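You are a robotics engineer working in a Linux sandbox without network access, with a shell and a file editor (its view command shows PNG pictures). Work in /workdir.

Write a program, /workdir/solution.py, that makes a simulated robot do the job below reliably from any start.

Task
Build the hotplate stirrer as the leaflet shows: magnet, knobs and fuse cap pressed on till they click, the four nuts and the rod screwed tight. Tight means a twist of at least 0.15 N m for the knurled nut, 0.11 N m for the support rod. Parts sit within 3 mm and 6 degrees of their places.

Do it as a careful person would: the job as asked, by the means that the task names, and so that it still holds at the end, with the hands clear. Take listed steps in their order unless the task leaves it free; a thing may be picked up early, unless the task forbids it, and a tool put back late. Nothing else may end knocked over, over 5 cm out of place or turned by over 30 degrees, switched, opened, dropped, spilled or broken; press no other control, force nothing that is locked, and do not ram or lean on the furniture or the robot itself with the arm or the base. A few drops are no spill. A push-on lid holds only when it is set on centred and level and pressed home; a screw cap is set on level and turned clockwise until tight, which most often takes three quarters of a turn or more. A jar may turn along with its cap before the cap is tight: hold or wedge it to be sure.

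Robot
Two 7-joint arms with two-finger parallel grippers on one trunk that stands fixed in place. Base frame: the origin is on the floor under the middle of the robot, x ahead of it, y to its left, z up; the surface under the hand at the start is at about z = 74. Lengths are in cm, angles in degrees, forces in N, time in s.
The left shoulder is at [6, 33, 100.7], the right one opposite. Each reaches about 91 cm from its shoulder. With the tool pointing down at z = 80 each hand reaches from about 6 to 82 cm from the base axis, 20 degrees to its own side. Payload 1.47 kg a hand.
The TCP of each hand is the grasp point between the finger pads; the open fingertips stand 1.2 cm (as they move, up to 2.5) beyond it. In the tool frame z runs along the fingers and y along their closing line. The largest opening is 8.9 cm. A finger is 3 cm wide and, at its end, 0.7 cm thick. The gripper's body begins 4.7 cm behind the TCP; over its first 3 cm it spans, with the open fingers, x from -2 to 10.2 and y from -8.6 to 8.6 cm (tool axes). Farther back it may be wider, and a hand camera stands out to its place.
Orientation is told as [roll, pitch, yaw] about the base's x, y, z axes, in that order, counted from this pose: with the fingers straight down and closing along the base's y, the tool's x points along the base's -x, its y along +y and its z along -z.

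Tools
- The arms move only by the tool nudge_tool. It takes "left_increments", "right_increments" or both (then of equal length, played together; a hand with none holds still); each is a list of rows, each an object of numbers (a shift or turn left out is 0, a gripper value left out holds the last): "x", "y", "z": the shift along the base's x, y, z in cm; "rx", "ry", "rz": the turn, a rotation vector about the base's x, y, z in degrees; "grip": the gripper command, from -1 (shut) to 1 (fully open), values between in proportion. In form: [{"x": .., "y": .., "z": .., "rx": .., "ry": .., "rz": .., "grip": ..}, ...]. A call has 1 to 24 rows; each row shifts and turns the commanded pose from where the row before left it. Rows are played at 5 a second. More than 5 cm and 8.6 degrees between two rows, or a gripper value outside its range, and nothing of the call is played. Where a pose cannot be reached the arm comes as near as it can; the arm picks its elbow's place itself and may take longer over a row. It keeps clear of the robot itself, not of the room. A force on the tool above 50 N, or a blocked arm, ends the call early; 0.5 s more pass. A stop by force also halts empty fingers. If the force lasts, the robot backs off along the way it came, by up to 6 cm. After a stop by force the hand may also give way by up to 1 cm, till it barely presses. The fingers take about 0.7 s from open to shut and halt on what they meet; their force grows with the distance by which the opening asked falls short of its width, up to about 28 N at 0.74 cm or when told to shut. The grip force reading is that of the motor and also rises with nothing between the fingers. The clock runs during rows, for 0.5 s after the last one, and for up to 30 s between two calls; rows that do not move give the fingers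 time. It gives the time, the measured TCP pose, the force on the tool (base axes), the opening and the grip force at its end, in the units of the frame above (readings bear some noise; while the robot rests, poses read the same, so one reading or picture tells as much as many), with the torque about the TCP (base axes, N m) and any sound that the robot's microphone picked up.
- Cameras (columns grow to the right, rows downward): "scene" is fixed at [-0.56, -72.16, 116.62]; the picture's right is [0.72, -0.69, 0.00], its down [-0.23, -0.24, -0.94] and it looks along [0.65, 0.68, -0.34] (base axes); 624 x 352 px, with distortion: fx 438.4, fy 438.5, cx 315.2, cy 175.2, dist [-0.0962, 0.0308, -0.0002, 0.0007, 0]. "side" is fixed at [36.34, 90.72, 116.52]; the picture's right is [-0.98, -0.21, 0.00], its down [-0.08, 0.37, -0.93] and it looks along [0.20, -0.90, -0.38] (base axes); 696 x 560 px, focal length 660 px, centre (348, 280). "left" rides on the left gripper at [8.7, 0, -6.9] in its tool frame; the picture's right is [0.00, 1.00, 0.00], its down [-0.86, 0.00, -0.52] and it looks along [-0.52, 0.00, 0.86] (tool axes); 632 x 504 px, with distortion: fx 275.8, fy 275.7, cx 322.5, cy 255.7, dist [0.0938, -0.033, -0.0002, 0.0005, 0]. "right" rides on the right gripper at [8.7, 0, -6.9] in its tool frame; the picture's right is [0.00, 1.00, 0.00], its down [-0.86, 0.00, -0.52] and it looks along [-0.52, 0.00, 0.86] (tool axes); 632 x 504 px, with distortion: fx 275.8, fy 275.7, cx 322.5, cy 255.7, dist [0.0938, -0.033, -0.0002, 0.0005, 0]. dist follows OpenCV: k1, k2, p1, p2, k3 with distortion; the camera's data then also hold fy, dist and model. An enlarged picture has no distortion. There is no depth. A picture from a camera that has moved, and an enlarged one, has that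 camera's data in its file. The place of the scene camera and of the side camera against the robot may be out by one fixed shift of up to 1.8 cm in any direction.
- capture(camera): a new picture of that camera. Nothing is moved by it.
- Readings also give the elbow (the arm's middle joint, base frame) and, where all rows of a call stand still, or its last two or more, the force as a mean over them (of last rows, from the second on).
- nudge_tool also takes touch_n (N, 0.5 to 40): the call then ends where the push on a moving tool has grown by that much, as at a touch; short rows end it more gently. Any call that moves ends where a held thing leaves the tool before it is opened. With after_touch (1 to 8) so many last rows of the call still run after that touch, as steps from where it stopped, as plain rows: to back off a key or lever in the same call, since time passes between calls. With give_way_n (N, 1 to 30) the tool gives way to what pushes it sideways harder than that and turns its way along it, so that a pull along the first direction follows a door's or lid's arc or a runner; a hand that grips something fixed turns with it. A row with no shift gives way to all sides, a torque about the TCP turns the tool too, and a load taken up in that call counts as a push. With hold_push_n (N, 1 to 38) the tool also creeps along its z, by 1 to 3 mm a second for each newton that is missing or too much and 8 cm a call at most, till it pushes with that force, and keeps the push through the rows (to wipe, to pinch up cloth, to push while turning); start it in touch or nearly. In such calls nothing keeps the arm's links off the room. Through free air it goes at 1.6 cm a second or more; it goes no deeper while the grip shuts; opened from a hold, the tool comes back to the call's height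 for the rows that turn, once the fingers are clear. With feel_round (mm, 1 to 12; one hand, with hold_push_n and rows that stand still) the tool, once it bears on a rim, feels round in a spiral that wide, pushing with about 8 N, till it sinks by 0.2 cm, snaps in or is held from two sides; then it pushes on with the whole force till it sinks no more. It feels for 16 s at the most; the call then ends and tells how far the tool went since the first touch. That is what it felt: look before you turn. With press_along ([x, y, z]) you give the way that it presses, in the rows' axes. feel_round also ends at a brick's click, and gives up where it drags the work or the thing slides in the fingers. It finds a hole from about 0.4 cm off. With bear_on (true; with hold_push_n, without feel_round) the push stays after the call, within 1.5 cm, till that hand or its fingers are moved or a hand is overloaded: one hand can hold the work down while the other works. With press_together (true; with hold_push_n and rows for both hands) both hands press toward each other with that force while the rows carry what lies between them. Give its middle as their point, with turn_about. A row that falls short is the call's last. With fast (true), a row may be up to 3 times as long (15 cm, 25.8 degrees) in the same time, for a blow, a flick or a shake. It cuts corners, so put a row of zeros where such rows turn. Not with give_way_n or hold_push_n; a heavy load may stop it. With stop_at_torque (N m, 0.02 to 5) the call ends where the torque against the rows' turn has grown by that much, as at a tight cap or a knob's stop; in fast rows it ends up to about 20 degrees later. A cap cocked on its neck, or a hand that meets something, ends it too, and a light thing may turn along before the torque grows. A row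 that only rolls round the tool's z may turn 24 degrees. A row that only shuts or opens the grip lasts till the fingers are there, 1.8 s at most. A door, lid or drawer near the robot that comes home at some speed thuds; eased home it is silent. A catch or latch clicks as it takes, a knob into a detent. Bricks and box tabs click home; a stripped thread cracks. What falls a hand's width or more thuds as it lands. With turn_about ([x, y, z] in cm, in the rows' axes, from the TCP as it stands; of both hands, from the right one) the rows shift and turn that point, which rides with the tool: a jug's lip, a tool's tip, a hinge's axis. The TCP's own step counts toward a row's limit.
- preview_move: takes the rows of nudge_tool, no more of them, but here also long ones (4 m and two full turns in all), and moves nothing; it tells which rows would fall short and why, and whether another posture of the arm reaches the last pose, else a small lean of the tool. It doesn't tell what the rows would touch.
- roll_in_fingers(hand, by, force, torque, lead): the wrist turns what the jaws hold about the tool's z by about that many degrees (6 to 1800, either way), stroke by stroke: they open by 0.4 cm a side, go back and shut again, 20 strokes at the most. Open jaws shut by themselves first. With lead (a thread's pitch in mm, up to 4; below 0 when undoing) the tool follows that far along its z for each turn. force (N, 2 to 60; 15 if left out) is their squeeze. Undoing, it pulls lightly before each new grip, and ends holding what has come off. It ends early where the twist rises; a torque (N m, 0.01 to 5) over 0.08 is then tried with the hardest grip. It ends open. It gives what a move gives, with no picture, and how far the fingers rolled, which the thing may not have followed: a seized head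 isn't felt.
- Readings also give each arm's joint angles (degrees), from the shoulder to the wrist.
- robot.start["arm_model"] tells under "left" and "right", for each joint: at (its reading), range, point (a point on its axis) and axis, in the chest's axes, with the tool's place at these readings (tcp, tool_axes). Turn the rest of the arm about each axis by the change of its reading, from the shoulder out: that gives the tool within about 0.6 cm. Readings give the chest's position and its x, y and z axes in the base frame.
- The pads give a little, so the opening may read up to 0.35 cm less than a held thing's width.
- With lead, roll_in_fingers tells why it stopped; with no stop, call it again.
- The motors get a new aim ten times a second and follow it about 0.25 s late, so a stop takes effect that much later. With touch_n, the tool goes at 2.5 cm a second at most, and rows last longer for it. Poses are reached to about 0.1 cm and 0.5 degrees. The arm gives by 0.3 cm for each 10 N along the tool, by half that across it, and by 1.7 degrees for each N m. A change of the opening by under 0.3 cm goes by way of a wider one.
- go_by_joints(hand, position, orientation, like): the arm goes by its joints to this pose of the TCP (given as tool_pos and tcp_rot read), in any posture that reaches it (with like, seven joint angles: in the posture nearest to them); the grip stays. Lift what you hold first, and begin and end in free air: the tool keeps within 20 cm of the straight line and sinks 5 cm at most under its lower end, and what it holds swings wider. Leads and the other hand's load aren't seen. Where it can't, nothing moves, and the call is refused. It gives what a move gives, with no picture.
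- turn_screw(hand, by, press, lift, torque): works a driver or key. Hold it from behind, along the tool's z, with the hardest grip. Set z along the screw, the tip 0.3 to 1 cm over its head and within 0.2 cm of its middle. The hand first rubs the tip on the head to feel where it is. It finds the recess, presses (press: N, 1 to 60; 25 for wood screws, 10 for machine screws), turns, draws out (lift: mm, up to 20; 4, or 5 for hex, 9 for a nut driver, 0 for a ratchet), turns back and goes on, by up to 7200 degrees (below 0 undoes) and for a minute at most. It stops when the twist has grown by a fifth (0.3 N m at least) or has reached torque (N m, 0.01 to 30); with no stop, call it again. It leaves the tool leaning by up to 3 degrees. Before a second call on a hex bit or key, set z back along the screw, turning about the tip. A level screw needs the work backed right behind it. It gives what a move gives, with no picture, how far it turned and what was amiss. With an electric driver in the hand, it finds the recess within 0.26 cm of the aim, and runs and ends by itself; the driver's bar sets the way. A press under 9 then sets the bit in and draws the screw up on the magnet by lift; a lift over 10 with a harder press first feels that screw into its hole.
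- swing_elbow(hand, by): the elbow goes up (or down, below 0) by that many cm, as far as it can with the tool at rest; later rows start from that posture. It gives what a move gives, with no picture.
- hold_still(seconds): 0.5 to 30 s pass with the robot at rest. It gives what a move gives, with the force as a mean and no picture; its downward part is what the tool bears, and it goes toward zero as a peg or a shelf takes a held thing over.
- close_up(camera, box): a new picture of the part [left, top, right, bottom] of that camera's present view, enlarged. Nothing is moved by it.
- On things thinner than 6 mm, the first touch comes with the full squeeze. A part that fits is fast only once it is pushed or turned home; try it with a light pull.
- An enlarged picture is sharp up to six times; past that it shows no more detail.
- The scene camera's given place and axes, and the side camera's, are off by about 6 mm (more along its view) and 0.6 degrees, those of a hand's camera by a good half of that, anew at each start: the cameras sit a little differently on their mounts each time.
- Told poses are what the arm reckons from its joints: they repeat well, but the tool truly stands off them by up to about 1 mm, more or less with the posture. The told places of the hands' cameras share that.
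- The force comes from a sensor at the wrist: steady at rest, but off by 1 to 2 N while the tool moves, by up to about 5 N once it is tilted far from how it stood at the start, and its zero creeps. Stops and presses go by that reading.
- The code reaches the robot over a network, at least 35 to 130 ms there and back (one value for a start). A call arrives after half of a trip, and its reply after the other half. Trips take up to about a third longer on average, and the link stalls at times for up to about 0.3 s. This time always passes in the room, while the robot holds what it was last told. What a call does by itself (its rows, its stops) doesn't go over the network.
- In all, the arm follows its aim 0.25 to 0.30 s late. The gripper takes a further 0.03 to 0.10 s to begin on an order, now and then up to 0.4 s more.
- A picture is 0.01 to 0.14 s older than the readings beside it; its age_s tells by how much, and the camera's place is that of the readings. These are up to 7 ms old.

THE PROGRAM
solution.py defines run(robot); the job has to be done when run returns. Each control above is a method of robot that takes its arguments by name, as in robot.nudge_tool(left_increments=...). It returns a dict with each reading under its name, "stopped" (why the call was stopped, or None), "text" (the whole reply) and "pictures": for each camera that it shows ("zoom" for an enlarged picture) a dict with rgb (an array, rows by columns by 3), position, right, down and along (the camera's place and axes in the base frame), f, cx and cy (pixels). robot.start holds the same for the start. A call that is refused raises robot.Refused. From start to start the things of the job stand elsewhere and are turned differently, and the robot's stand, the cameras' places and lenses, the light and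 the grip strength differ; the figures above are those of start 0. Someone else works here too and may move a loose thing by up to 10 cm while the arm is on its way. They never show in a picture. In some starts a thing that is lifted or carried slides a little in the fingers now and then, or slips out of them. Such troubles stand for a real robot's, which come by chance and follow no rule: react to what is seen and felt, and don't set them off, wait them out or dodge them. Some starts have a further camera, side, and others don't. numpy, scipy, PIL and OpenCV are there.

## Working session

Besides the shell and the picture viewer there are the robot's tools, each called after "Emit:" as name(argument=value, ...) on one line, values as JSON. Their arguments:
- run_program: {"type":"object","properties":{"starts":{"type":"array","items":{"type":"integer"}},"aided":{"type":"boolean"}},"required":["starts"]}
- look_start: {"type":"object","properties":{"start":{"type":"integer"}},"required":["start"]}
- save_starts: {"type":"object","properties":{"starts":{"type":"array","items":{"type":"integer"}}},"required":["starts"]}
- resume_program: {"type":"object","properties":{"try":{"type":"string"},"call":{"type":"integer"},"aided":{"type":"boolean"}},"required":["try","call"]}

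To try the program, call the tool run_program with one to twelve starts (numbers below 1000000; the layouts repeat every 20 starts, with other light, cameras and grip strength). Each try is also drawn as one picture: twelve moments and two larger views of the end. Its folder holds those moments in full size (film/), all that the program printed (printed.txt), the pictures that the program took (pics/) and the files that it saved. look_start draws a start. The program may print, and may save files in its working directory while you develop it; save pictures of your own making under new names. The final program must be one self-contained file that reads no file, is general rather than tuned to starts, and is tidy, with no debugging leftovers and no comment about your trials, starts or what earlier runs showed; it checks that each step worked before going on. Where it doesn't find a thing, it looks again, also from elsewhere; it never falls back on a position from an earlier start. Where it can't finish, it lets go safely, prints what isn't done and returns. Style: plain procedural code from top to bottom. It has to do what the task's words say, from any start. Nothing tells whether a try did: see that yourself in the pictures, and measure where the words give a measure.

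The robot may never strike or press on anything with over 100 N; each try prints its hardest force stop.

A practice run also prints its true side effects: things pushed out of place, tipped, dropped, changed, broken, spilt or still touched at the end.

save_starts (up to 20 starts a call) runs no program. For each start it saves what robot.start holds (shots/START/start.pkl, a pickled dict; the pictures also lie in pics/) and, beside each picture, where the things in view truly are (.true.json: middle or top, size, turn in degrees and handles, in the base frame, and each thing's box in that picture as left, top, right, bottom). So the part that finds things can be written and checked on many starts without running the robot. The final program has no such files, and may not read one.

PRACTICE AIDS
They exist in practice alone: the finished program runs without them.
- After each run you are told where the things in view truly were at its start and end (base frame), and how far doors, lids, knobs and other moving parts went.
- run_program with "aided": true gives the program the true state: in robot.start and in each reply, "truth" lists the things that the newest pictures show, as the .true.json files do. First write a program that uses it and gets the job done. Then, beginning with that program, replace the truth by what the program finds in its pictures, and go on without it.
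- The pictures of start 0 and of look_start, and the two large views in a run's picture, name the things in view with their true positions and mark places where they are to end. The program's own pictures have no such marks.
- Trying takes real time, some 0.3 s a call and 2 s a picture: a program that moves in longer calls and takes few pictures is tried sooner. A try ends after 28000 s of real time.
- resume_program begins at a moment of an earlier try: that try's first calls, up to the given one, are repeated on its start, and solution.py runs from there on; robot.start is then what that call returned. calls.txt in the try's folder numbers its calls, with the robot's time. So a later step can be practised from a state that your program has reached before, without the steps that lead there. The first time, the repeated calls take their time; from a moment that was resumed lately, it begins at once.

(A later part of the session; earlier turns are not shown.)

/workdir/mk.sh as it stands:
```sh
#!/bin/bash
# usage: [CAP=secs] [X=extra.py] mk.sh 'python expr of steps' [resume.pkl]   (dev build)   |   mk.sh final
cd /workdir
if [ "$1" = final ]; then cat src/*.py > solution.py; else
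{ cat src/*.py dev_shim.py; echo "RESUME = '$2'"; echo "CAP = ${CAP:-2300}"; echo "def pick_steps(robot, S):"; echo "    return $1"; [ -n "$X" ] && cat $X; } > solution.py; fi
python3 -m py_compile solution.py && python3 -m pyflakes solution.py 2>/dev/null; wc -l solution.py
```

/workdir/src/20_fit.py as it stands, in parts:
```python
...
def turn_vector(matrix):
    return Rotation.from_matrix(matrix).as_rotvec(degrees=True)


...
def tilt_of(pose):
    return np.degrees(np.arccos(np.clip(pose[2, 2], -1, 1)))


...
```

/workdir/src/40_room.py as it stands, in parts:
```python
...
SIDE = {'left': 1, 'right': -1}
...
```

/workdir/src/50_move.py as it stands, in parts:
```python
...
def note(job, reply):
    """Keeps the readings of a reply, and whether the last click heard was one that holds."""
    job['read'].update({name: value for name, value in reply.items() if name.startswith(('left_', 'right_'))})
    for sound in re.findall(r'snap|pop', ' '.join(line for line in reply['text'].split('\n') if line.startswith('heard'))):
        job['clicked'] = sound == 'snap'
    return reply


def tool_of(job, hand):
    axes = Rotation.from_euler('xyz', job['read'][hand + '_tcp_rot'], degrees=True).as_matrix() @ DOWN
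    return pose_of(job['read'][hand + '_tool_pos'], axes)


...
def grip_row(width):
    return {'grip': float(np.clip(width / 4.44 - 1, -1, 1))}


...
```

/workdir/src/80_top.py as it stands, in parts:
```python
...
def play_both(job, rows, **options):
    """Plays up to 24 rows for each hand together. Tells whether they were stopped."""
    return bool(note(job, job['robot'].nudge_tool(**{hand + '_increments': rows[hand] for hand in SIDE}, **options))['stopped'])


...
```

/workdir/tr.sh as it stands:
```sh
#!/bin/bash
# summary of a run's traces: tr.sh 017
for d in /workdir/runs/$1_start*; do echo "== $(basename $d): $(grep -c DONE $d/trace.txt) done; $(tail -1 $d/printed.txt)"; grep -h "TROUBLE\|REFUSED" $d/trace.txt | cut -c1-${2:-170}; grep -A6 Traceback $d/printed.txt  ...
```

Emit:
run_program(starts=[103,104,107,113], aided=true)

```text
start 103: the program ran to its end; ended at 284 s after 134 calls; force stops 0; side effects: none; picture: runs/021_start103/film.png
truly, at the start (base frame, cm): hotplate housing middle [51.4, 13.5, 78.7], turned -89.0 degrees; stirrer motor middle [73.1, -15.9, 76.1], turned -104.0 degrees; circuit board middle [47.8, -17.2, 77.3], turned -17.0 degrees; control panel middle [65.5, -26.4, 75.8], turned -175.0 degrees; fuse middle [47.0, 37.4, 76.2], turned -88.0 degrees; heat shield middle [42.2, 50.3, 76.7], turned -88.0 degrees; ceramic spacer middle [49.5, -1.0, 75.6], turned -64.0 degrees; ceramic spacer middle [64.9, -6.8, 75.6], turned -69.0 degrees; ceramic spacer middle [32.3, -28.9, 74.7], turned -88.0 degrees; ceramic spacer middle [31.2, -3.2, 75.0], turned -16.0 degrees; heater plate middle [59.1, 50.7, 76.9], turned -88.0 degrees; white top plate middle [59.6, 33.7, 77.4], turned -88.0 degrees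; ring magnet middle [40.3, -9.6, 75.1], turned -9.0 degrees; red knob middle [43.6, -3.0, 75.5], turned 66.0 degrees; blue knob middle [59.4, -1.6, 75.5], turned 59.0 degrees; fuse cap middle [36.7, 28.4, 75.6], turned 105.0 degrees
truly, at the end (base frame, cm): hotplate housing middle [41.3, 13.7, 78.7], turned -90.0 degrees; stirrer motor middle [73.1, -15.9, 76.1], turned -104.0 degrees; circuit board middle [47.8, -17.2, 77.3], turned -17.0 degrees; control panel middle [65.5, -26.4, 75.8], turned -175.0 degrees; fuse middle [47.0, 37.4, 76.2], turned -88.0 degrees; heat shield middle [42.2, 50.3, 76.7], turned -88.0 degrees; ceramic spacer middle [49.5, -1.0, 75.6], turned -64.0 degrees; ceramic spacer middle [64.9, -6.8, 75.6], turned -69.0 degrees; ceramic spacer middle [32.3, -28.9, 74.7], turned -88.0 degrees; ceramic spacer middle [31.2, -3.2, 75.0], turned -16.0 degrees; heater plate middle [59.1, 50.7, 76.9], turned -88.0 degrees; white top plate middle [59.6, 33.7, 77.4], turned -88.0 degrees; ring magnet middle [40.3, -9.6, 75.1], turned -9.0 degrees; red knob middle [43.6, -3.0, 75.5], turned 66.0 degrees; blue knob middle [59.4, -1.6, 75.5], turned 59.0 degrees; fuse cap middle [36.7, 28.4, 75.6], turned 105.0 degrees
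robot time 284, real 478, cpu 41, calls 134

start 104: the program ran to its end; ended at 303 s after 155 calls; force stops 0; side effects: none; picture: runs/021_start104/film.png
truly, at the start (base frame, cm): hotplate housing middle [46.0, -3.0, 78.7], turned -90.0 degrees; stirrer motor middle [56.5, -19.5, 76.6], turned -90.0 degrees; circuit board middle [44.6, -48.3, 76.7], turned -140.0 degrees; control panel middle [65.0, -37.2, 75.5], turned 38.0 degrees; fuse middle [42.4, 20.4, 76.2], turned -89.0 degrees; heat shield middle [37.8, 33.3, 76.7], turned -89.0 degrees; ceramic spacer middle [33.2, -37.5, 75.6], turned -123.0 degrees; ceramic spacer middle [49.3, -38.7, 75.6], turned 78.0 degrees; ceramic spacer middle [29.4, -33.1, 75.6], turned -139.0 degrees; ceramic spacer middle [62.6, -18.0, 74.7], turned -86.0 degrees; heater plate middle [54.8, 33.5, 76.9], turned -89.0 degrees; white top plate middle [55.0, 16.5, 77.4], turned -89.0 degrees; ring magnet middle [59.3, -26.0, 75.1], turned -108.0 degrees; red knob middle [46.5, -15.5, 75.5], turned -46.0 degrees; blue knob middle [28.1, -22.9, 75.4], turned 76.0 degrees; fuse cap middle [27.4, -5.8, 75.0], turned 114.0 degrees
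truly, at the end (base frame, cm): hotplate housing middle [42.9, -3.7, 78.7], turned -90.0 degrees; stirrer motor middle [56.5, -19.5, 76.6], turned -90.0 degrees; circuit board middle [44.6, -48.3, 76.7], turned -140.0 degrees; control panel middle [65.0, -37.2, 75.5], turned 38.0 degrees; fuse middle [42.4, 20.4, 76.2], turned -89.0 degrees; heat shield middle [37.8, 33.3, 76.7], turned -89.0 degrees; ceramic spacer middle [33.2, -37.5, 75.6], turned -123.0 degrees; ceramic spacer middle [49.3, -38.7, 75.6], turned 78.0 degrees; ceramic spacer middle [29.4, -33.1, 75.6], turned -139.0 degrees; ceramic spacer middle [62.6, -18.0, 74.7], turned -86.0 degrees; heater plate middle [54.8, 33.5, 76.9], turned -89.0 degrees; white top plate middle [55.0, 16.5, 77.4], turned -89.0 degrees; ring magnet middle [59.3, -26.0, 75.1], turned -108.0 degrees; red knob middle [46.5, -15.5, 75.5], turned -46.0 degrees; blue knob middle [28.1, -22.9, 75.4], turned 76.0 degrees; fuse cap middle [27.4, -5.8, 75.0], turned 114.0 degrees
setback: it found no way there; nothing moved
robot time 303, real 495, cpu 47, calls 154

start 107: the program crashed; ended at 524 s after 253 calls; force stops 0; side effects: hp rod is still touched; picture: runs/021_start107/film.png
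truly, at the start (base frame, cm): hotplate housing middle [67.1, -7.4, 78.7], turned -89.0 degrees; stirrer motor middle [76.5, -24.5, 76.6], turned -90.0 degrees; circuit board middle [67.1, -51.0, 76.9], turned 93.0 degrees; control panel middle [83.4, -45.6, 75.2], turned 68.0 degrees; fuse middle [58.8, 15.8, 76.2], turned -88.0 degrees; heat shield middle [53.9, 28.7, 76.7], turned -88.0 degrees; ceramic spacer middle [51.7, -21.6, 75.6], turned 19.0 degrees; ceramic spacer middle [83.4, -32.2, 74.7], turned 94.0 degrees; ceramic spacer middle [78.3, -32.3, 75.6], turned 72.0 degrees; ceramic spacer middle [56.1, -18.6, 75.0], turned 140.0 degrees; heater plate middle [70.9, 29.2, 76.9], turned -88.0 degrees; white top plate middle [71.4, 12.2, 77.4], turned -88.0 degrees; ring magnet middle [71.8, -30.9, 75.1], turned -7.0 degrees; red knob middle [47.9, -43.9, 75.3], turned 91.0 degrees; blue knob middle [59.0, -50.2, 75.5], turned 131.0 degrees; fuse cap middle [50.3, -12.5, 75.0], turned -45.0 degrees
truly, at the end (base frame, cm): hotplate housing middle [55.5, -10.5, 79.0], turned -87.0 degrees; stirrer motor middle [76.5, -24.5, 76.6], turned -90.0 degrees; circuit board middle [67.1, -51.0, 76.9], turned 93.0 degrees; control panel middle [83.4, -45.6, 75.2], turned 68.0 degrees; fuse middle [58.8, 15.8, 76.2], turned -88.0 degrees; heat shield middle [53.9, 28.7, 76.7], turned -88.0 degrees; ceramic spacer middle [51.7, -21.6, 75.6], turned 19.0 degrees; ceramic spacer middle [83.4, -32.2, 74.7], turned 94.0 degrees; ceramic spacer middle [78.3, -32.3, 75.6], turned 72.0 degrees; ceramic spacer middle [64.0, -29.4, 75.6], turned 134.0 degrees; heater plate middle [70.9, 29.2, 76.9], turned -88.0 degrees; white top plate middle [71.4, 12.2, 77.4], turned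 -88.0 degrees; ring magnet middle [71.8, -30.9, 75.1], turned -7.0 degrees; red knob middle [47.9, -43.9, 75.3], turned 91.0 degrees; blue knob middle [59.0, -50.2, 75.5], turned 131.0 degrees; fuse cap middle [55.9, -26.0, 75.6], turned -65.0 degrees
setback: the rod does not get tight
setback: the rod does not get tight
Stopped: 'robot time cap'. Not done: rod
robot time 519, real 793, cpu 51, calls 250
Traceback (most recent call last):
  File "solution.py", line 1839, in run
    try: _run(_Robot(robot))
         ~~~~^^^^^^^^^^^^^^^
  File "solution.py", line 1749, in run
    park(job, hand)
    ~~~~^^^^^^^^^^^
  File "solution.py", line 885, in park
    travel(job, hand, goal)
    ~~~~~~^^^^^^^^^^^^^^^^^
  File "solution.py", line 877, in travel
    if all(follow(job, hand, leg, width) and (again or not cramped(job, hand)) for leg in legs):
       ~~~^^^^^^^^^^^^^^^^^^^^^^^^^^^^^^^^^^^^^^^^^^^^^^^^^^^^^^^^^^^^^^^^^^^^^^^^^^^^^^^^^^^^^
  File "solution.py", line 877, in <genexpr>
    if all(follow(job, hand, leg, width) and (again or not cramped(job, hand)) for leg in legs):
           ~~~~~~^^^^^^^^^^^^^^^^^^^^^^^
  File "solution.py", line 838, in follow
    if play(job, hand, rows):
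       ~~~~^^^^^^^^^^^^^^^^^
  File "solution.py", line 747, in play
    reply = note(job, job['robot'].nudge_tool(**{hand + '_increments': rows[done:done + 24]}, **options))
                      ~~~~~~~~~~~~~~~~~~~~~~~^^^^^^^^^^^^^^^^^^^^^^^^^^^^^^^^^^^^^^^^^^^^^^^^^^^^^^^^^^^
  File "solution.py", line 1768, in call
    if reply.get('time_s', 0) > CAP: raise KeyError('robot time cap')
                                     ^^^^^^^^^^^^^^^^^^^^^^^^^^^^^^^^
KeyError: 'robot time cap'

start 113: the program ran to its end; ended at 244 s after 110 calls; force stops 0; side effects: none; picture: runs/021_start113/film.png
truly, at the start (base frame, cm): hotplate housing middle [62.2, -2.3, 78.7], turned 94.0 degrees; stirrer motor middle [81.3, 2.8, 76.1], turned 174.0 degrees; circuit board middle [67.0, -38.5, 77.3], turned -90.0 degrees; control panel middle [76.6, -38.5, 76.1], turned -90.0 degrees; fuse middle [60.8, 21.0, 76.2], turned -86.0 degrees; heat shield middle [55.3, 33.7, 76.7], turned -86.0 degrees; ceramic spacer middle [54.3, -40.6, 75.6], turned 140.0 degrees; ceramic spacer middle [92.3, -35.4, 75.0], turned 93.0 degrees; ceramic spacer middle [60.6, -13.7, 75.0], turned -130.0 degrees; ceramic spacer middle [80.5, -21.9, 75.6], turned 44.0 degrees; heater plate middle [72.3, 34.9, 76.9], turned -86.0 degrees; white top plate middle [73.6, 18.0, 77.4], turned -86.0 degrees; ring magnet middle [60.4, -22.0, 75.1], turned 121.0 degrees; red knob middle [73.5, -19.0, 75.5], turned 38.0 degrees; blue knob middle [50.6, -35.6, 75.5], turned 169.0 degrees; fuse cap middle [63.9, 13.7, 75.6], turned -123.0 degrees
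truly, at the end (base frame, cm): hotplate housing middle [55.1, -2.6, 78.7], turned 93.0 degrees; stirrer motor middle [81.3, 2.8, 76.1], turned 174.0 degrees; circuit board middle [67.0, -38.5, 77.3], turned -90.0 degrees; control panel middle [76.6, -38.5, 76.1], turned -90.0 degrees; fuse middle [60.8, 21.0, 76.2], turned -86.0 degrees; heat shield middle [55.3, 33.7, 76.7], turned -86.0 degrees; ceramic spacer middle [54.3, -40.6, 75.6], turned 140.0 degrees; ceramic spacer middle [92.3, -35.4, 75.0], turned 93.0 degrees; ceramic spacer middle [60.6, -13.7, 75.0], turned -130.0 degrees; ceramic spacer middle [80.5, -21.9, 75.6], turned 44.0 degrees; heater plate middle [72.3, 34.9, 76.9], turned -86.0 degrees; white top plate middle [73.6, 18.0, 77.4], turned -86.0 degrees; ring magnet middle [60.4, -22.0, 75.1], turned 121.0 degrees; red knob middle [73.5, -19.0, 75.5], turned 38.0 degrees; blue knob middle [50.6, -35.6, 75.5], turned 169.0 degrees; fuse cap middle [63.9, 13.7, 75.6], turned -123.0 degrees
robot time 244, real 412, cpu 37, calls 110
```

```bash
cd /workdir; ./tr.sh 021; for s in 107; do grep -n "tighten_rod" runs/021_start$s/trace.txt | head -1 | cut -d: -f1 | while read n; do sed -n "$((n-8)),$((n+45))p" runs/021_start$s/trace.txt | cut -c1-330; done; done
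```

```text
== 021_start103: 1 done; robot time 284, real 478, cpu 41, calls 134
== 021_start104: 1 done; robot time 303, real 495, cpu 47, calls 154
[116 241 411] REFUSED go_by_joints it found no way there; nothing moved
[119 247 418] TROUBLE in build_in Refused('it found no way there; nothing moved')
== 021_start107: 0 done; KeyError: 'robot time cap'
[170 377 600] TROUBLE in build_in RuntimeError('the rod does not get tight')
[222 474 736] TROUBLE in build_in RuntimeError('the rod does not get tight')
[250 519 789] TROUBLE in build_in KeyError('robot time cap')
  File "solution.py", line 1839, in run
    try: _run(_Robot(robot))
== 021_start113: 1 done; robot time 244, real 412, cpu 37, calls 110
[133 293 476]    . nudge 14  r [66.53, -5.62, 98.3] [0.1, -0.1, 9.4] F[0.2, 0.3, -0.3] T[-0.05, 0.03, 0.01] w1.73/0 q[17, 44, 15, 52, -10, 85, -161]  
[134 294 477]    . nudge 1  r [66.54, -5.63, 98.3] [0.1, -0.1, 9.3] F[0.51, 1.22, 0.04] T[0.0, 0.07, 0.01] w1.00/22 q[17, 44, 15, 51, -10, 85, -161]  
[135 298 486]    . nudge 14 {'stop_at_torque': 0.06} r [66.43, -5.59, 98.23] [0.0, 0.0, 84.2] F[-0.3, 0.4, 0.3] T[-0.03, 0.05, -0.02] w1.00/21 q[38, 46, -29, 51, 20, 87, 112] stopped in row 14 (right hand): the torque grew by the amount asked; the commanded pose is 
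[136 299 487]    . nudge 1  r [66.46, -5.65, 98.24] [0.0, 0.0, 84.2] F[0.31, 0.19, -0.05] T[-0.03, 0.05, -0.01] w1.73/0 q[38, 46, -29, 51, 20, 87, 112]  
[137 302 491]    . nudge 12  r [66.49, -5.66, 98.21] [-0.1, -0.1, 9.7] F[0.2, 0.3, 0.0] T[-0.04, 0.03, 0.0] w1.73/0 q[16, 44, 16, 52, -12, 85, -161]  
[138 303 493]    . nudge 1  r [66.49, -5.63, 98.22] [0.0, -0.1, 9.6] F[0.33, 0.82, -0.05] T[-0.03, 0.05, 0.01] w1.00/22 q[16, 44, 16, 52, -12, 85, -160]  
[139 304 495]    . nudge 14 {'stop_at_torque': 0.06} r [66.48, -5.65, 98.21] [0.0, 0.0, -13.2] F[0.0, 0.5, 0.1] T[-0.04, 0.03, -0.04] w1.00/22 q[18, 44, 14, 52, -9, 85, -138] stopped in row 3 (right hand): the torque grew by the amount asked; the commanded pose is  
[140 305 496]    . nudge 1  r [66.48, -5.65, 98.21] [0.0, 0.0, -13.1] F[0.13, 0.31, 0.07] T[-0.04, 0.02, -0.01] w1.73/0 q[18, 44, 14, 52, -9, 85, -139]  
[140 305 496] tighten_rod rod
[141 307 498]    . nudge 6  r [66.46, -5.66, 98.21] [-0.1, 0.1, -140.8] F[0.4, 0.3, -0.2] T[-0.05, 0.05, -0.01] w1.73/0 q[27, 43, -5, 52, 4, 84, -16]  
[142 308 499]    . nudge 2  r [66.43, -5.64, 100.38] [0.1, -0.3, -140.7] F[0.4, 0.1, 0.1] T[-0.02, 0.07, 0.0] w1.73/0 q[27, 46, -5, 45, 3, 90, -16]  
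[142 308 500] helping_pose [66.47 -5.54 88.3 ] z[ 0.6  -0.72 -0.34] x[-0.22  0.26 -0.94] cpu 0.9
[143 315 507]    . nudge 24  l [58.82, 12.31, 94.49] [42.6, -43.7, -103.1] F[0.4, -1.8, -0.9] T[0.05, -0.04, 0.15] w2.97/0 q[34, 5, -18, 130, 103, 30, 21]  
[144 317 510]    . nudge 6  l [59.27, 3.07, 92.5] [0.0, -70.0, -50.1] F[-0.1, -2.5, -1.5] T[-0.03, -0.14, 0.27] w2.97/0 q[40, 14, -17, 126, 134, 38, 33]  
[144 317 510] ease left
[145 319 512]    . nudge 6  l [59.21, 3.06, 108.88] [0.0, -69.9, -50.0] F[0.5, -2.4, -1.4] T[-0.02, -0.1, 0.19] w2.97/0 q[40, -2, -13, 120, 107, 22, 63]  
[146 322 515]    . go_by 0 {'hand': 'left', 'position': [54.8, 5.6, 108.9], 'orientation': [0.0, 0.0, -90.8]} l [54.85, 5.58, 108.92] [0.2, -0.1, -90.7] F[0.6, 0.4, 0.4] T[-0.07, 0.09, 0.0] w2.97/0 q[30, 18, 0, 75, 0, 88, 119]  
[147 325 518]    . nudge 12  l [59.23, 3.03, 92.4] [0.4, -69.8, -50.8] F[0.1, -1.9, -1.4] T[-0.05, -0.13, 0.2] w2.97/0 q[21, 14, 3, 125, 134, 35, 29]  
[148 326 520]    . nudge 4  l [63.42, -1.92, 90.02] [-0.9, -69.9, -48.9] F[0.2, -2.2, -1.4] T[-0.05, -0.13, 0.22] w2.97/0 q[24, 26, 4, 111, 139, 32, 27]  
[149 329 523]    . nudge 11 {'touch_n': 5} l [66.44, -5.54, 88.25] [0.7, -70.2, -50.8] F[-0.3, -1.8, -1.2] T[-0.04, -0.13, 0.24] w2.97/0 q[26, 35, 4, 100, 139, 29, 27]  
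[150 331 525]    . nudge 1  l [66.45, -5.67, 88.23] [0.2, -70.2, -50.5] F[-0.86, -2.88, -1.05] T[-0.09, -0.05, 0.15] w0.97/22 q[26, 35, 4, 100, 139, 29, 27]  
[151 332 527]    . nudge 1  r [66.4, -5.61, 100.39] [0.1, -0.3, -140.7] F[0.11, 0.56, 0.1] T[-0.03, 0.05, 0.0] w1.00/22 q[27, 46, -5, 45, 3, 90, -16]  
[152 336 538]    . nudge 20  l [66.42, -5.68, 88.21] [-0.4, -70.2, -79.3] F[-2.3, -2.3, -0.2] T[-0.02, -0.01, 0.11] w0.97/22 q[17, 43, 4, 90, 94, 53, 51] r [66.42, -5.59, 100.39] [0.1, -0.2, -170.7] F[0.7, 0.3, 0.0] T[-0.02, 0.02, 0.06] w1.00/22 q[28, 46, -9, 45, 6, 90, 13]  
[153 338 541]    . nudge 5  l [66.45, -5.54, 88.21] [0.3, -70.3, -50.5] F[0.0, -2.2, -1.4] T[-0.04, -0.13, 0.24] w2.43/0 q[24, 35, 6, 100, 139, 29, 26] r [66.47, -5.64, 100.4] [0.2, -0.3, -140.4] F[0.4, 0.2, 0.1] T[-0.03, 0.05, -0.01] w2.51/0 q[26, 46, -4, 45, 3, 90, -16]  
[154 340 542]    . nudge 1  l [66.4, -5.57, 88.23] [0.1, -70.3, -50.3] F[-0.84, -2.74, -1.35] T[-0.09, -0.09, 0.19] w0.97/22 q[24, 35, 6, 100, 139, 29, 26]  
[155 341 544]    . nudge 1  r [66.43, -5.59, 100.38] [0.1, -0.3, -140.5] F[-0.11, 0.77, -0.12] T[-0.03, 0.09, 0.0] w1.00/22 q[26, 46, -4, 45, 3, 90, -16]  
[156 346 554]    . nudge 20  l [66.42, -5.68, 88.2] [-0.1, -70.4, -79.9] F[-2.7, -2.1, -0.2] T[-0.01, 0.0, 0.14] w0.97/21 q[16, 43, 6, 90, 92, 53, 51] r [66.44, -5.59, 100.38] [0.0, 0.0, -170.5] F[0.8, 0.7, 0.2] T[-0.06, 0.02, 0.06] w1.00/22 q[28, 45, -8, 45, 6, 90, 13]  
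[157 348 557]    . nudge 5  l [66.54, -5.52, 88.22] [0.6, -70.1, -50.4] F[-0.1, -2.5, -1.5] T[-0.03, -0.15, 0.27] w2.43/0 q[23, 35, 8, 100, 140, 28, 25] r [66.38, -5.6, 100.41] [0.1, -0.1, -140.5] F[0.4, 0.4, 0.0] T[-0.06, 0.06, 0.0] w2.51/0 q[26, 45, -4, 46, 2, 90, -16]  
[158 349 559]    . nudge 1  l [66.46, -5.64, 88.25] [0.2, -70.0, -50.1] F[-0.82, -2.98, -1.39] T[-0.1, -0.09, 0.23] w0.97/22 q[23, 35, 8, 100, 140, 28, 25]  
[159 350 561]    . nudge 1  r [66.39, -5.61, 100.4] [0.1, -0.1, -140.6] F[0.61, 0.24, -0.09] T[0.0, 0.07, 0.0] w1.00/22 q[26, 45, -4, 46, 2, 90, -16]  
[160 355 571]    . nudge 20  l [66.43, -5.67, 88.23] [-0.2, -70.3, -79.4] F[-2.2, -2.0, -0.4] T[-0.05, -0.01, 0.14] w0.97/22 q[15, 43, 7, 90, 92, 51, 51] r [66.42, -5.59, 100.4] [0.0, 0.0, -170.7] F[0.5, 0.7, -0.1] T[-0.06, 0.05, 0.07] w1.00/22 q[28, 45, -8, 46, 6, 90, 13]  
[161 357 574]    . nudge 5  l [66.5, -5.55, 88.19] [0.8, -70.1, -50.8] F[0.0, -2.6, -1.4] T[-0.01, -0.13, 0.28] w2.43/0 q[23, 35, 8, 100, 140, 28, 25] r [66.44, -5.61, 100.41] [0.1, -0.1, -140.7] F[0.5, 0.4, 0.3] T[-0.04, 0.07, 0.0] w2.51/0 q[26, 45, -3, 45, 2, 90, -16]  
[162 358 575]    . nudge 1  l [66.43, -5.64, 88.23] [0.5, -70.2, -50.5] F[-0.87, -2.98, -1.22] T[-0.1, -0.08, 0.27] w0.97/22 q[23, 35, 8, 100, 140, 28, 25]  
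[163 359 577]    . nudge 1  r [66.45, -5.59, 100.41] [0.1, -0.1, -140.7] F[0.51, 0.38, 0.19] T[-0.06, 0.06, 0.0] w1.00/22 q[26, 45, -3, 45, 2, 90, -16]  
[164 364 586]    . nudge 20  l [66.41, -5.68, 88.21] [-0.3, -70.2, -79.6] F[-2.1, -1.9, 0.0] T[-0.07, 0.0, 0.14] w0.97/22 q[15, 43, 7, 90, 92, 52, 51] r [66.47, -5.6, 100.41] [0.1, -0.2, -170.4] F[1.0, 0.3, -0.1] T[-0.01, 0.05, 0.07] w1.00/22 q[29, 46, -11, 45, 8, 90, 12]  
[165 366 589]    . nudge 5  l [66.51, -5.56, 88.22] [0.9, -70.1, -51.0] F[0.1, -2.4, -1.4] T[-0.01, -0.12, 0.25] w2.57/0 q[21, 36, 9, 99, 140, 28, 24] r [66.43, -5.62, 100.43] [0.1, -0.1, -140.5] F[0.3, 0.4, 0.2] T[-0.06, 0.05, -0.01] w2.51/0 q[27, 45, -6, 45, 4, 90, -17]  
[166 367 590]    . nudge 1  l [66.51, -5.57, 88.21] [1.0, -70.1, -51.0] F[-0.04, -2.26, -1.3] T[-0.01, -0.1, 0.23] w1.65/0 q[21, 36, 9, 99, 139, 28, 24]  
[167 369 592]    . nudge 6  l [59.19, 3.11, 92.23] [1.0, -70.0, -51.0] F[-0.4, -2.4, -1.9] T[-0.07, -0.18, 0.29] w1.65/0 q[14, 14, 10, 125, 135, 35, 27]  
[167 369 592] ease left
[168 371 594]    . nudge 6  l [59.2, 3.03, 109.06] [1.0, -70.0, -51.1] F[0.0, -2.3, -1.3] T[-0.02, -0.12, 0.25] w1.65/0 q[15, -2, 12, 120, 107, 23, 63]  
[169 375 598]    . go_by 0 {'hand': 'left', 'position': [56.8, 56.7, 108.9], 'orientation': [0.0, 0.0, -37.0]} l [56.83, 56.63, 108.85] [0.0, -0.1, -37.1] F[0.4, 0.0, 0.1] T[0.01, 0.06, 0.01] w1.65/0 q[-21, 18, -5, 74, 2, 88, 117]  
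[170 377 600]    . nudge 3  l [56.68, 56.68, 104.03] [0.0, -0.1, -37.1] F[0.0, 0.0, 0.4] T[0.0, -0.01, 0.02] w1.65/0 q[-21, 16, -5, 84, 2, 79, 117]  
[170 377 600] TROUBLE in build_in RuntimeError('the rod does not get tight')
[170 377 600] recover
[170 377 600] let_go
[171 378 601]    . nudge 1  r [66.43, -5.59, 100.42] [0.1, -0.2, -140.6] F[0.35, 0.27, -0.1] T[-0.03, 0.05, -0.01] w3.21/0 q[27, 45, -6, 45, 4, 90, -17]  
[172 380 603]    . nudge 5  r [65.21, -6.14, 104.35] [0.1, -0.2, -140.6] F[0.3, 0.3, -0.3] T[-0.05, 0.05, -0.01] w3.21/0 q[27, 44, -6, 41, 4, 96, -16]  
[172 380 603] build_in ('rod', 11.31, 5, 5.8, 7.1, 4)
[173 382 606]    . nudge 8  r [59.51, -8.79, 106.72] [22.2, 12.3, -93.4] F[0.5, 0.3, 0.0] T[-0.03, 0.04, -0.01] w3.21/0 q[26, 2, -2, 107, 0, 45, -60]  
[175 385 610]    . nudge 10  r [59.56, -8.68, 106.59] [21.7, -12.3, -37.7] F[0.3, 0.2, -0.1] T[-0.02, 0.02, 0.0] w3.21/0 q[24, 3, 0, 106, 0, 46, -120]  
[176 385 611] inspect #9 rod [66.58 -5.6  90.38] yaw 0.0 tilt 0.0 support 0.81 moved [ 0.12 -0.04  0.03] 
[176 385 611] plan right cost 3.1 lean 0 drop 0.00 take [66.58 -5.6  98.36] w67 put [66.44 -5.66 99.14] w36 cpu 0.1
[176 385 611] pick rod
[177 387 614]    . nudge 4  r [64.17, -6.61, 106.54] [-0.1, 0.0, -42.3] F[0.0, 0.3, 0.4] T[-0.05, 0.0, 0.01] w3.05/0 q[24, 41, 0, 41, 0, 97, -113]  
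```

```bash
cd /workdir; for s in 103 104 113; do echo == $s; grep -n "tighten_rod" runs/021_start$s/trace.txt | head -1 | cut -d: -f1 | while read n; do sed -n "$((n+3)),$((n+22))p" runs/021_start$s/trace.txt | sed -E 's/ q\[[^]]*\]//g' | cut -c1-250; done; done
```

```text
== 103
[105 225 391] helping_pose [52.7  18.82 91.3 ] z[ 0.88  0.32 -0.34] x[-0.32 -0.12 -0.94] cpu 1.0
[106 231 397]    . nudge 24  r [42.65, 12.13, 95.82] [6.6, -66.7, 12.7] F[-0.1, 0.4, -0.4] T[-0.03, -0.05, -0.05] w2.95/0  
[107 232 399]    . nudge 2  r [41.92, 15.11, 95.4] [-0.2, -70.0, 20.0] F[-0.2, 0.3, -0.1] T[-0.01, -0.04, -0.04] w2.95/0  
[107 232 399] ease right
[108 234 400]    . nudge 5  r [41.98, 15.05, 108.92] [-0.2, -69.9, 20.1] F[-0.3, 0.1, -0.2] T[0.01, -0.04, -0.02] w2.95/0  
[109 236 403]    . go_by 0 {'hand': 'right', 'position': [39.7, 11.7, 108.9], 'orientation': [0.0, 0.0, -16.5]} r [39.71, 11.78, 108.88] [0.1, 0.0, -16.6] F[-0.5, 0.4, 0.5] T[-0.05, -0.06, -0.01] w2.95/0  
[110 239 406]    . nudge 12  r [42.09, 14.97, 95.34] [-0.1, -69.8, 20.2] F[-0.4, 0.3, -0.4] T[0.0, -0.07, -0.05] w2.95/0  
[111 241 408]    . nudge 4  r [48.35, 17.2, 93.1] [-1.0, -70.2, 20.8] F[-0.1, 0.5, -0.2] T[-0.01, -0.05, -0.04] w2.95/0  
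[112 243 410]    . nudge 10 {'touch_n': 5} r [52.68, 18.75, 91.24] [1.0, -70.0, 18.9] F[-0.2, 0.4, -0.6] T[0.01, -0.09, -0.04] w2.95/0  
[113 244 412]    . nudge 1  l [52.6, 18.81, 100.39] [0.0, -0.1, 177.9] F[-0.58, 0.71, 0.23] T[0.04, -0.06, 0.02] w1.00/25  
[114 245 415]    . nudge 1  r [52.67, 18.8, 91.24] [0.6, -70.0, 19.3] F[-0.13, 0.9, -0.37] T[-0.06, -0.11, -0.05] w0.95/26  
[115 250 425]    . nudge 20  l [52.61, 18.82, 100.38] [0.0, -0.1, 148.3] F[-0.5, 0.1, 0.1] T[0.03, -0.06, 0.02] w1.00/26 r [52.64, 18.79, 91.23] [-0.2, -69.7, -9.8] F[-2.3, 0.6, 0.4] T[-0.02, -0.05, 0.06] w0.93/26  
[116 252 427]    . nudge 5  l [52.6, 18.74, 100.39] [-0.1, 0.0, 178.0] F[0.1, 0.1, 0.5] T[-0.01, 0.02, 0.0] w2.52/0 r [52.66, 18.76, 91.22] [0.5, -70.2, 19.6] F[-0.2, 0.4, -0.2] T[0.0, -0.04, -0.05] w2.45/0  
[117 253 429]    . nudge 1  l [52.6, 18.79, 100.38] [-0.2, 0.0, 178.0] F[0.03, 0.53, 0.34] T[0.05, -0.02, 0.01] w1.00/26  
[118 254 431]    . nudge 1  r [52.68, 18.8, 91.23] [0.4, -70.2, 19.6] F[-0.2, 0.58, -0.3] T[-0.05, -0.07, -0.07] w0.93/26  
[119 258 441]    . nudge 20  l [52.58, 18.82, 100.38] [-0.1, 0.0, 147.9] F[-0.2, 0.1, 0.1] T[-0.04, 0.02, 0.01] w1.00/26 r [52.64, 18.78, 91.23] [-0.1, -69.9, -9.9] F[-0.7, 1.3, -0.2] T[-0.07, -0.05, 0.07] w0.93/26  
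[120 260 444]    . nudge 5  l [52.62, 18.75, 100.41] [-0.2, 0.1, 178.3] F[-0.1, 0.0, 0.1] T[0.0, 0.0, 0.0] w2.52/0 r [52.64, 18.8, 91.29] [1.0, -69.9, 18.9] F[-0.3, 0.3, -0.4] T[0.01, -0.06, -0.01] w2.45/0  
[121 261 445]    . nudge 1  l [52.62, 18.78, 100.39] [-0.3, 0.1, 178.3] F[-0.34, 0.59, 0.03] T[0.04, -0.02, 0.01] w1.00/26  
[122 263 448]    . nudge 1  r [52.68, 18.8, 91.24] [0.6, -69.9, 19.1] F[-0.27, 0.51, -0.22] T[-0.11, -0.06, -0.06] w0.93/26  
[123 267 458]    . nudge 20  l [52.6, 18.82, 100.39] [0.0, -0.1, 148.0] F[-2.9, 0.8, 0.5] T[-0.04, -0.02, 0.01] w1.00/26 r [52.66, 18.78, 91.25] [-0.1, -69.8, -9.6] F[-0.6, 1.4, -0.3] T[-0.05, -0.09, 0.06] w0.93/26  
== 104
[114 233 403] helping_pose [54.17  1.43 88.3 ] z[ 0.47 -0.81 -0.34] x[-0.17  0.3  -0.94] cpu 1.4
[115 239 409]    . nudge 18  l [48.51, 11.08, 92.46] [-0.3, -69.8, -59.6] F[0.0, 0.7, 0.0] T[-0.02, 0.01, -0.04] w2.95/0  
[115 239 409] ease left
[116 241 410]    . nudge 6  l [48.58, 11.14, 108.94] [0.0, -69.7, -59.9] F[0.1, 0.5, 0.1] T[0.0, 0.02, -0.05] w2.95/0  
[116 241 411] REFUSED go_by_joints it found no way there; nothing moved
[117 242 412]    . nudge 1  l [48.59, 11.14, 108.95] [0.0, -69.7, -59.9] F[0.06, 0.55, 0.26] T[0.04, 0.03, -0.03] w1.68/0  
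[118 244 415]    . nudge 6  l [42.93, 20.86, 113.05] [0.0, -69.8, -59.8] F[0.0, 0.8, 0.4] T[0.01, 0.02, -0.04] w1.68/0  
[119 247 418]    . nudge 15  l [56.82, 56.68, 103.95] [-0.1, -0.4, -24.9] F[0.0, 0.2, 0.5] T[-0.03, 0.0, 0.0] w1.68/0  
[119 247 418] TROUBLE in build_in Refused('it found no way there; nothing moved')
[119 247 418] recover
[119 247 418] let_go
[120 248 419]    . nudge 1  r [54.18, 1.37, 100.44] [0.0, -0.4, -129.4] F[-0.07, 0.33, -0.41] T[0.0, 0.01, 0.0] w2.40/0  
[121 250 421]    . nudge 4  r [54.13, 1.47, 104.4] [0.0, -0.4, -129.4] F[-0.2, 0.4, -0.2] T[-0.06, -0.04, 0.0] w2.40/0  
[121 250 421] build_in ('rod', 11.31, 5, 5.8, 7.1, 4)
[122 251 422]    . nudge 4  r [54.19, 1.44, 108.43] [-0.2, 0.3, -144.5] F[0.3, 0.2, -1.0] T[-0.03, 0.03, 0.0] w2.40/0  
[124 254 427]    . nudge 10  r [54.23, 1.41, 108.23] [0.1, -0.1, -84.4] F[-0.2, 0.4, -0.6] T[-0.07, -0.04, 0.0] w2.40/0  
[125 254 429] inspect #7 rod [54.3   1.4  90.47] yaw 0.0 tilt 0.0 support 0.76 moved [ 0.13 -0.02  0.12] 
[125 254 429] plan right cost 0.9 lean 0 drop 0.00 take [54.3   1.4  98.45] w123 put [54.15  1.32 99.14] w35 cpu 0.1
[125 254 429] pick rod
[126 255 430]    . nudge 1  r [54.24, 1.4, 108.24] [0.1, -0.1, -88.1] F[0.0, 0.3, -0.7] T[-0.05, -0.01, 0.0] w3.00/0  
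== 113
[90 197 345] helping_pose [44.   -8.19 88.3 ] z[-0.16  0.93 -0.34] x[ 0.06 -0.34 -0.94] cpu 0.5
[91 203 352]    . nudge 24  r [47.16, -23.41, 93.68] [-33.7, -56.0, 138.9] F[-0.2, -0.4, -0.4] T[0.1, 0.01, -0.02] w3.01/0  
[92 204 354]    . nudge 4  r [45.94, -19.16, 92.35] [0.2, -70.0, 99.8] F[-0.2, -0.6, -0.6] T[0.12, 0.02, -0.02] w3.01/0  
[93 206 356]    . nudge 4  r [44.82, -12.89, 90.13] [0.0, -70.0, 100.0] F[0.0, -0.6, -0.9] T[0.16, 0.04, 0.01] w3.01/0  
[94 209 359]    . nudge 11 {'touch_n': 5} r [44.13, -8.14, 88.18] [0.1, -70.0, 99.9] F[0.0, -0.2, -0.8] T[0.12, 0.04, 0.01] w3.01/0  
[95 210 362]    . nudge 1  l [44.01, -8.16, 100.37] [0.1, -0.2, 147.5] F[0.03, 0.75, 0.1] T[-0.06, -0.05, 0.0] w0.96/28  
[96 211 364]    . nudge 1  r [43.95, -8.13, 88.2] [0.2, -70.0, 99.8] F[-1.87, -0.96, -0.36] T[0.19, 0.05, -0.05] w0.96/28  
[97 217 376]    . nudge 20  l [44.0, -8.15, 100.37] [0.0, -0.2, 117.7] F[0.5, 0.6, -0.1] T[0.01, -0.07, -0.01] w0.99/28 r [44.0, -8.17, 88.2] [0.1, -70.1, 69.9] F[-2.5, 0.5, -0.7] T[0.07, 0.03, 0.11] w0.96/28  
[98 219 379]    . nudge 5  l [43.99, -8.18, 100.4] [0.1, 0.0, 147.5] F[-0.2, 0.5, 0.3] T[-0.08, -0.04, 0.0] w2.53/0 r [44.07, -8.16, 88.22] [-0.8, -70.1, 100.6] F[-0.1, -0.5, -0.9] T[0.15, 0.04, 0.0] w2.56/0  
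[99 220 381]    . nudge 1  l [44.0, -8.15, 100.4] [0.0, 0.0, 147.5] F[0.05, 0.93, 0.09] T[-0.05, -0.03, 0.0] w0.99/28  
[100 222 383]    . nudge 1  r [43.96, -8.18, 88.21] [-0.1, -70.1, 100.1] F[-1.78, -0.81, -0.23] T[0.22, 0.12, 0.01] w0.96/28  
[101 226 393]    . nudge 20  l [44.0, -8.16, 100.39] [0.0, -0.2, 117.5] F[0.9, 2.9, -0.1] T[0.0, -0.03, 0.03] w0.99/28 r [44.01, -8.19, 88.21] [0.1, -70.1, 70.0] F[-2.7, -0.3, -0.9] T[0.16, -0.04, 0.16] w0.96/29  
[102 228 395]    . nudge 5  l [43.97, -8.23, 100.44] [0.1, 0.0, 147.7] F[-0.3, 0.4, 0.1] T[-0.05, -0.06, 0.0] w2.53/0 r [44.13, -8.16, 88.28] [-0.9, -70.0, 100.8] F[0.2, -0.6, -0.5] T[0.13, 0.04, 0.02] w2.56/0  
[103 229 396]    . nudge 1  r [44.1, -8.14, 88.24] [-0.3, -70.1, 100.3] F[-0.11, -0.62, -0.73] T[0.1, 0.02, -0.01] w1.63/0  
[104 231 398]    . nudge 7  r [46.09, -19.35, 92.23] [-0.3, -70.0, 100.2] F[-0.4, -0.6, -0.7] T[0.14, 0.02, -0.04] w1.63/0  
[105 235 401]    . nudge 15  r [56.73, -56.52, 104.02] [0.1, 0.0, 72.9] F[-0.1, -0.7, -0.1] T[0.1, 0.0, 0.0] w1.63/0  
[105 235 401] let_go
[106 236 403]    . nudge 1  l [43.97, -8.25, 100.43] [0.1, 0.0, 147.6] F[-0.27, 0.47, -0.16] T[-0.07, -0.05, 0.0] w3.20/0  
[107 237 404]    . nudge 4  l [44.01, -8.23, 104.45] [0.1, 0.0, 147.6] F[-0.1, 0.2, 0.0] T[-0.03, -0.01, 0.0] w3.20/0  
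[108 237 405] seen_home #6 rod [43.88 -8.03 90.28] yaw -27.3 tilt 0.9 support 0.84 moved [-0.12  0.12 -0.05] 
```

View /workdir/runs/021_start107/film.png

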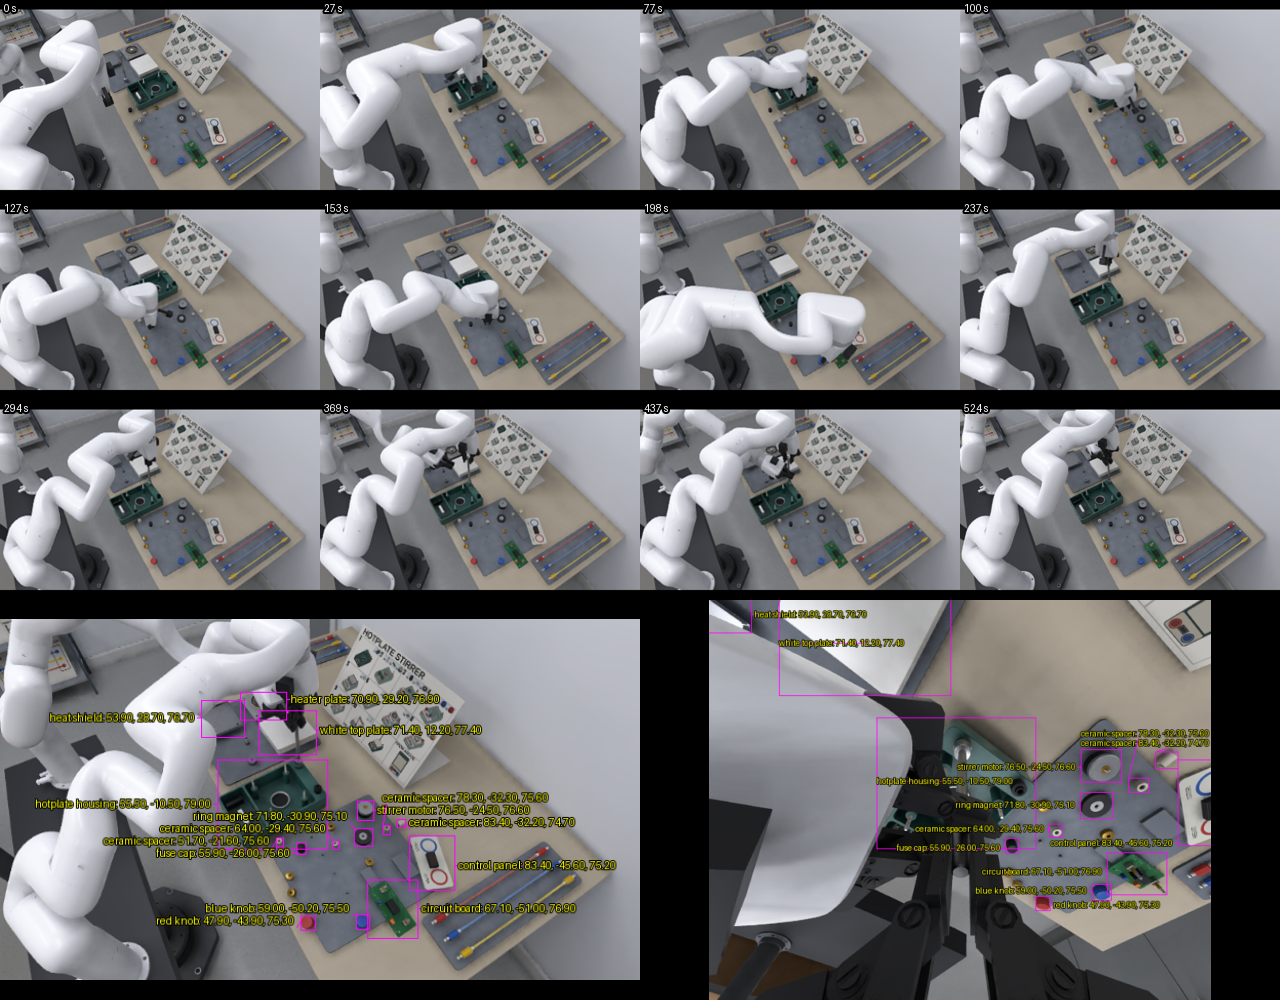

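```bash
cd /workdir; cat > tmp/x2.py <<'EOF'
def _run(robot):
    job = dict(robot=robot, read={}, held=None); note(job, robot.start)
    T = lambda: np.array([job['read'][h + '_torque'][2] for h in SIDE])
    def still():
        note(job, robot.hold_still(seconds=0.5)); return T()
    def both(rows, **o): return play_both(job, {h: rows for h in SIDE}, **o)
    print('tilts', [round(180 - tilt_of(tool_of(job, h))) for h in SIDE])
    for k, (n, stop) in enumerate([(20, None), (20, None), (6, None), (20, 0.06), (20, 0.08), (20, 0.1), (20, 0.13)]):
        z0 = still(); start = {h: tool_of(job, h) for h in SIDE}
        both([grip_row(0)]); z1 = T()
        st = both([dict(rz=-30 / n)] * n, **(dict(stop_at_torque=stop) if stop else {})); a = T()
        turned = [round(turn_vector(tool_of(job, h)[:3, :3] @ start[h][:3, :3].T)[2], 1) for h in SIDE]
        b = still(); c = still()
        both([grip_row(2.5)]); d = T(); e = still()
        print(k, n, stop, st, turned, 'zero', z0, 'shut', z1, 'end', a, b, c, 'open', d, e, 'NET', a - (d + e) / 2, (b + c - d - e) / 2)
        play_both(job, {h: [dict(rz=-turned[i] / 4)] * 4 for i, h in enumerate(SIDE)})
EOF
X=tmp/x2.py CAP=900 ./mk.sh 'S[19:]'; sed -n 148,152p runs/021_start107/calls.txt; sed -n 111,115p runs/021_start103/calls.txt
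```

```text
1860 solution.py
148 326.5 s nudge_tool
149 329.4 s nudge_tool
150 330.7 s nudge_tool
151 331.8 s nudge_tool
152 336.5 s nudge_tool
111 240.7 s nudge_tool
112 243.3 s nudge_tool
113 244.3 s nudge_tool
114 245.4 s nudge_tool
115 250.0 s nudge_tool
```

Emit:
resume_program(try="021_start103", call=112)

```text
start 103: the program ran to its end; ended at 316 s after 56 calls; force stops 0; side effects: none; picture: runs/022_start103/film.png
truly, at the start (base frame, cm): hotplate housing middle [51.4, 13.5, 78.7], turned -89.0 degrees; stirrer motor middle [73.1, -15.9, 76.1], turned -104.0 degrees; circuit board middle [47.8, -17.2, 77.3], turned -17.0 degrees; control panel middle [65.5, -26.4, 75.8], turned -175.0 degrees; fuse middle [47.0, 37.4, 76.2], turned -88.0 degrees; heat shield middle [42.2, 50.3, 76.7], turned -88.0 degrees; ceramic spacer middle [49.5, -1.0, 75.6], turned -64.0 degrees; ceramic spacer middle [64.9, -6.8, 75.6], turned -69.0 degrees; ceramic spacer middle [32.3, -28.9, 74.7], turned -88.0 degrees; ceramic spacer middle [31.2, -3.2, 75.0], turned -16.0 degrees; heater plate middle [59.1, 50.7, 76.9], turned -88.0 degrees; white top plate middle [59.6, 33.7, 77.4], turned -88.0 degrees; ring magnet middle [40.3, -9.6, 75.1], turned -9.0 degrees; red knob middle [43.6, -3.0, 75.5], turned 66.0 degrees; blue knob middle [59.4, -1.6, 75.5], turned 59.0 degrees; fuse cap middle [36.7, 28.4, 75.6], turned 105.0 degrees
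truly, at the end (base frame, cm): hotplate housing middle [41.3, 13.7, 78.7], turned -90.0 degrees; stirrer motor middle [73.1, -15.9, 76.1], turned -104.0 degrees; circuit board middle [47.8, -17.2, 77.3], turned -17.0 degrees; control panel middle [65.5, -26.4, 75.8], turned -175.0 degrees; fuse middle [47.0, 37.4, 76.2], turned -88.0 degrees; heat shield middle [42.2, 50.3, 76.7], turned -88.0 degrees; ceramic spacer middle [49.5, -1.0, 75.6], turned -64.0 degrees; ceramic spacer middle [64.9, -6.8, 75.6], turned -69.0 degrees; ceramic spacer middle [32.3, -28.9, 74.7], turned -88.0 degrees; ceramic spacer middle [31.2, -3.2, 75.0], turned -16.0 degrees; heater plate middle [59.1, 50.7, 76.9], turned -88.0 degrees; white top plate middle [59.6, 33.7, 77.4], turned -88.0 degrees; ring magnet middle [40.3, -9.6, 75.1], turned -9.0 degrees; red knob middle [43.6, -3.0, 75.5], turned 66.0 degrees; blue knob middle [59.4, -1.6, 75.5], turned 59.0 degrees; fuse cap middle [36.7, 28.4, 75.6], turned 105.0 degrees
tilts [0, 70]
0 20 None False [np.float64(-29.7), np.float64(-29.6)] zero [ 0.   -0.03] shut [-0.01 -0.02] end [0.04 0.06] [0.06 0.02] [-0.02  0.04] open [ 0.   -0.03] [ 0.   -0.02] NET [0.04 0.08] [0.02 0.06]
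1 20 None False [np.float64(-30.1), np.float64(-29.7)] zero [ 0.01 -0.05] shut [ 0.   -0.06] end [0.04 0.08] [0.04 0.06] [-0.06  0.11] open [ 0.   -0.04] [ 0.   -0.02] NET [0.04 0.11] [-0.01  0.11]
2 6 None False [np.float64(-29.8), np.float64(-29.6)] zero [ 0.   -0.03] shut [-0.01 -0.04] end [0.01 0.03] [ 0.01 -0.05] [0.02 0.06] open [ 0.01 -0.02] [ 0.01 -0.03] NET [0.   0.06] [0.   0.03]
3 20 0.06 True [np.float64(-2.2), np.float64(-1.6)] zero [ 0.   -0.05] shut [-0.01 -0.07] end [-0.07 -0.1 ] [-0.09 -0.05] [-0.07 -0.05] open [ 0.   -0.06] [ 0.   -0.06] NET [-0.07 -0.04] [-0.08  0.01]
4 20 0.08 True [np.float64(-1.1), np.float64(-0.8)] zero [ 0.01 -0.06] shut [ 0.02 -0.12] end [-0.07 -0.01] [-0.08 -0.02] [-0.09 -0.02] open [ 0.   -0.07] [ 0.01 -0.07] NET [-0.08  0.06] [-0.09  0.05]
5 20 0.1 True [np.float64(-5.8), np.float64(-5.6)] zero [ 0.   -0.06] shut [-0.03 -0.03] end [-0.04 -0.16] [ 0.01 -0.18] [-0.07 -0.09] open [ 0.01 -0.07] [ 0.01 -0.06] NET [-0.05 -0.1 ] [-0.04 -0.07]
6 20 0.13 True [np.float64(-9.3), np.float64(-9.2)] zero [ 0.01 -0.07] shut [ 0.02 -0.12] end [ 0.04 -0.14] [ 0.04 -0.15] [ 0.05 -0.1 ] open [ 0.02 -0.05] [ 0.01 -0.04] NET [ 0.03 -0.1 ] [ 0.03 -0.08]
robot time 316, real 444, cpu 1, calls 56
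```

```bash
cd /workdir; grep -rh "torque grew" runs/*/printed.txt | sort | uniq -c | sort -rn | head -5 | cut -c1-400; cat runs/020*/printed.txt | head -60 | cut -c1-250
```

```text
      1 fwd 409.3 1005 [50.83, 6.44, 84.89] [-0.1, 0.0, -80.7] F [-0.5, 0.8, 0.8] [-0.03, 0.04, -0.01] w 2.05 12.0 [35, 32, 7, 94, -5, 55, -55] stopped in row 6 (right hand): the torque grew by the amount []
robot time 411, real 48, cpu 1, calls 16
```

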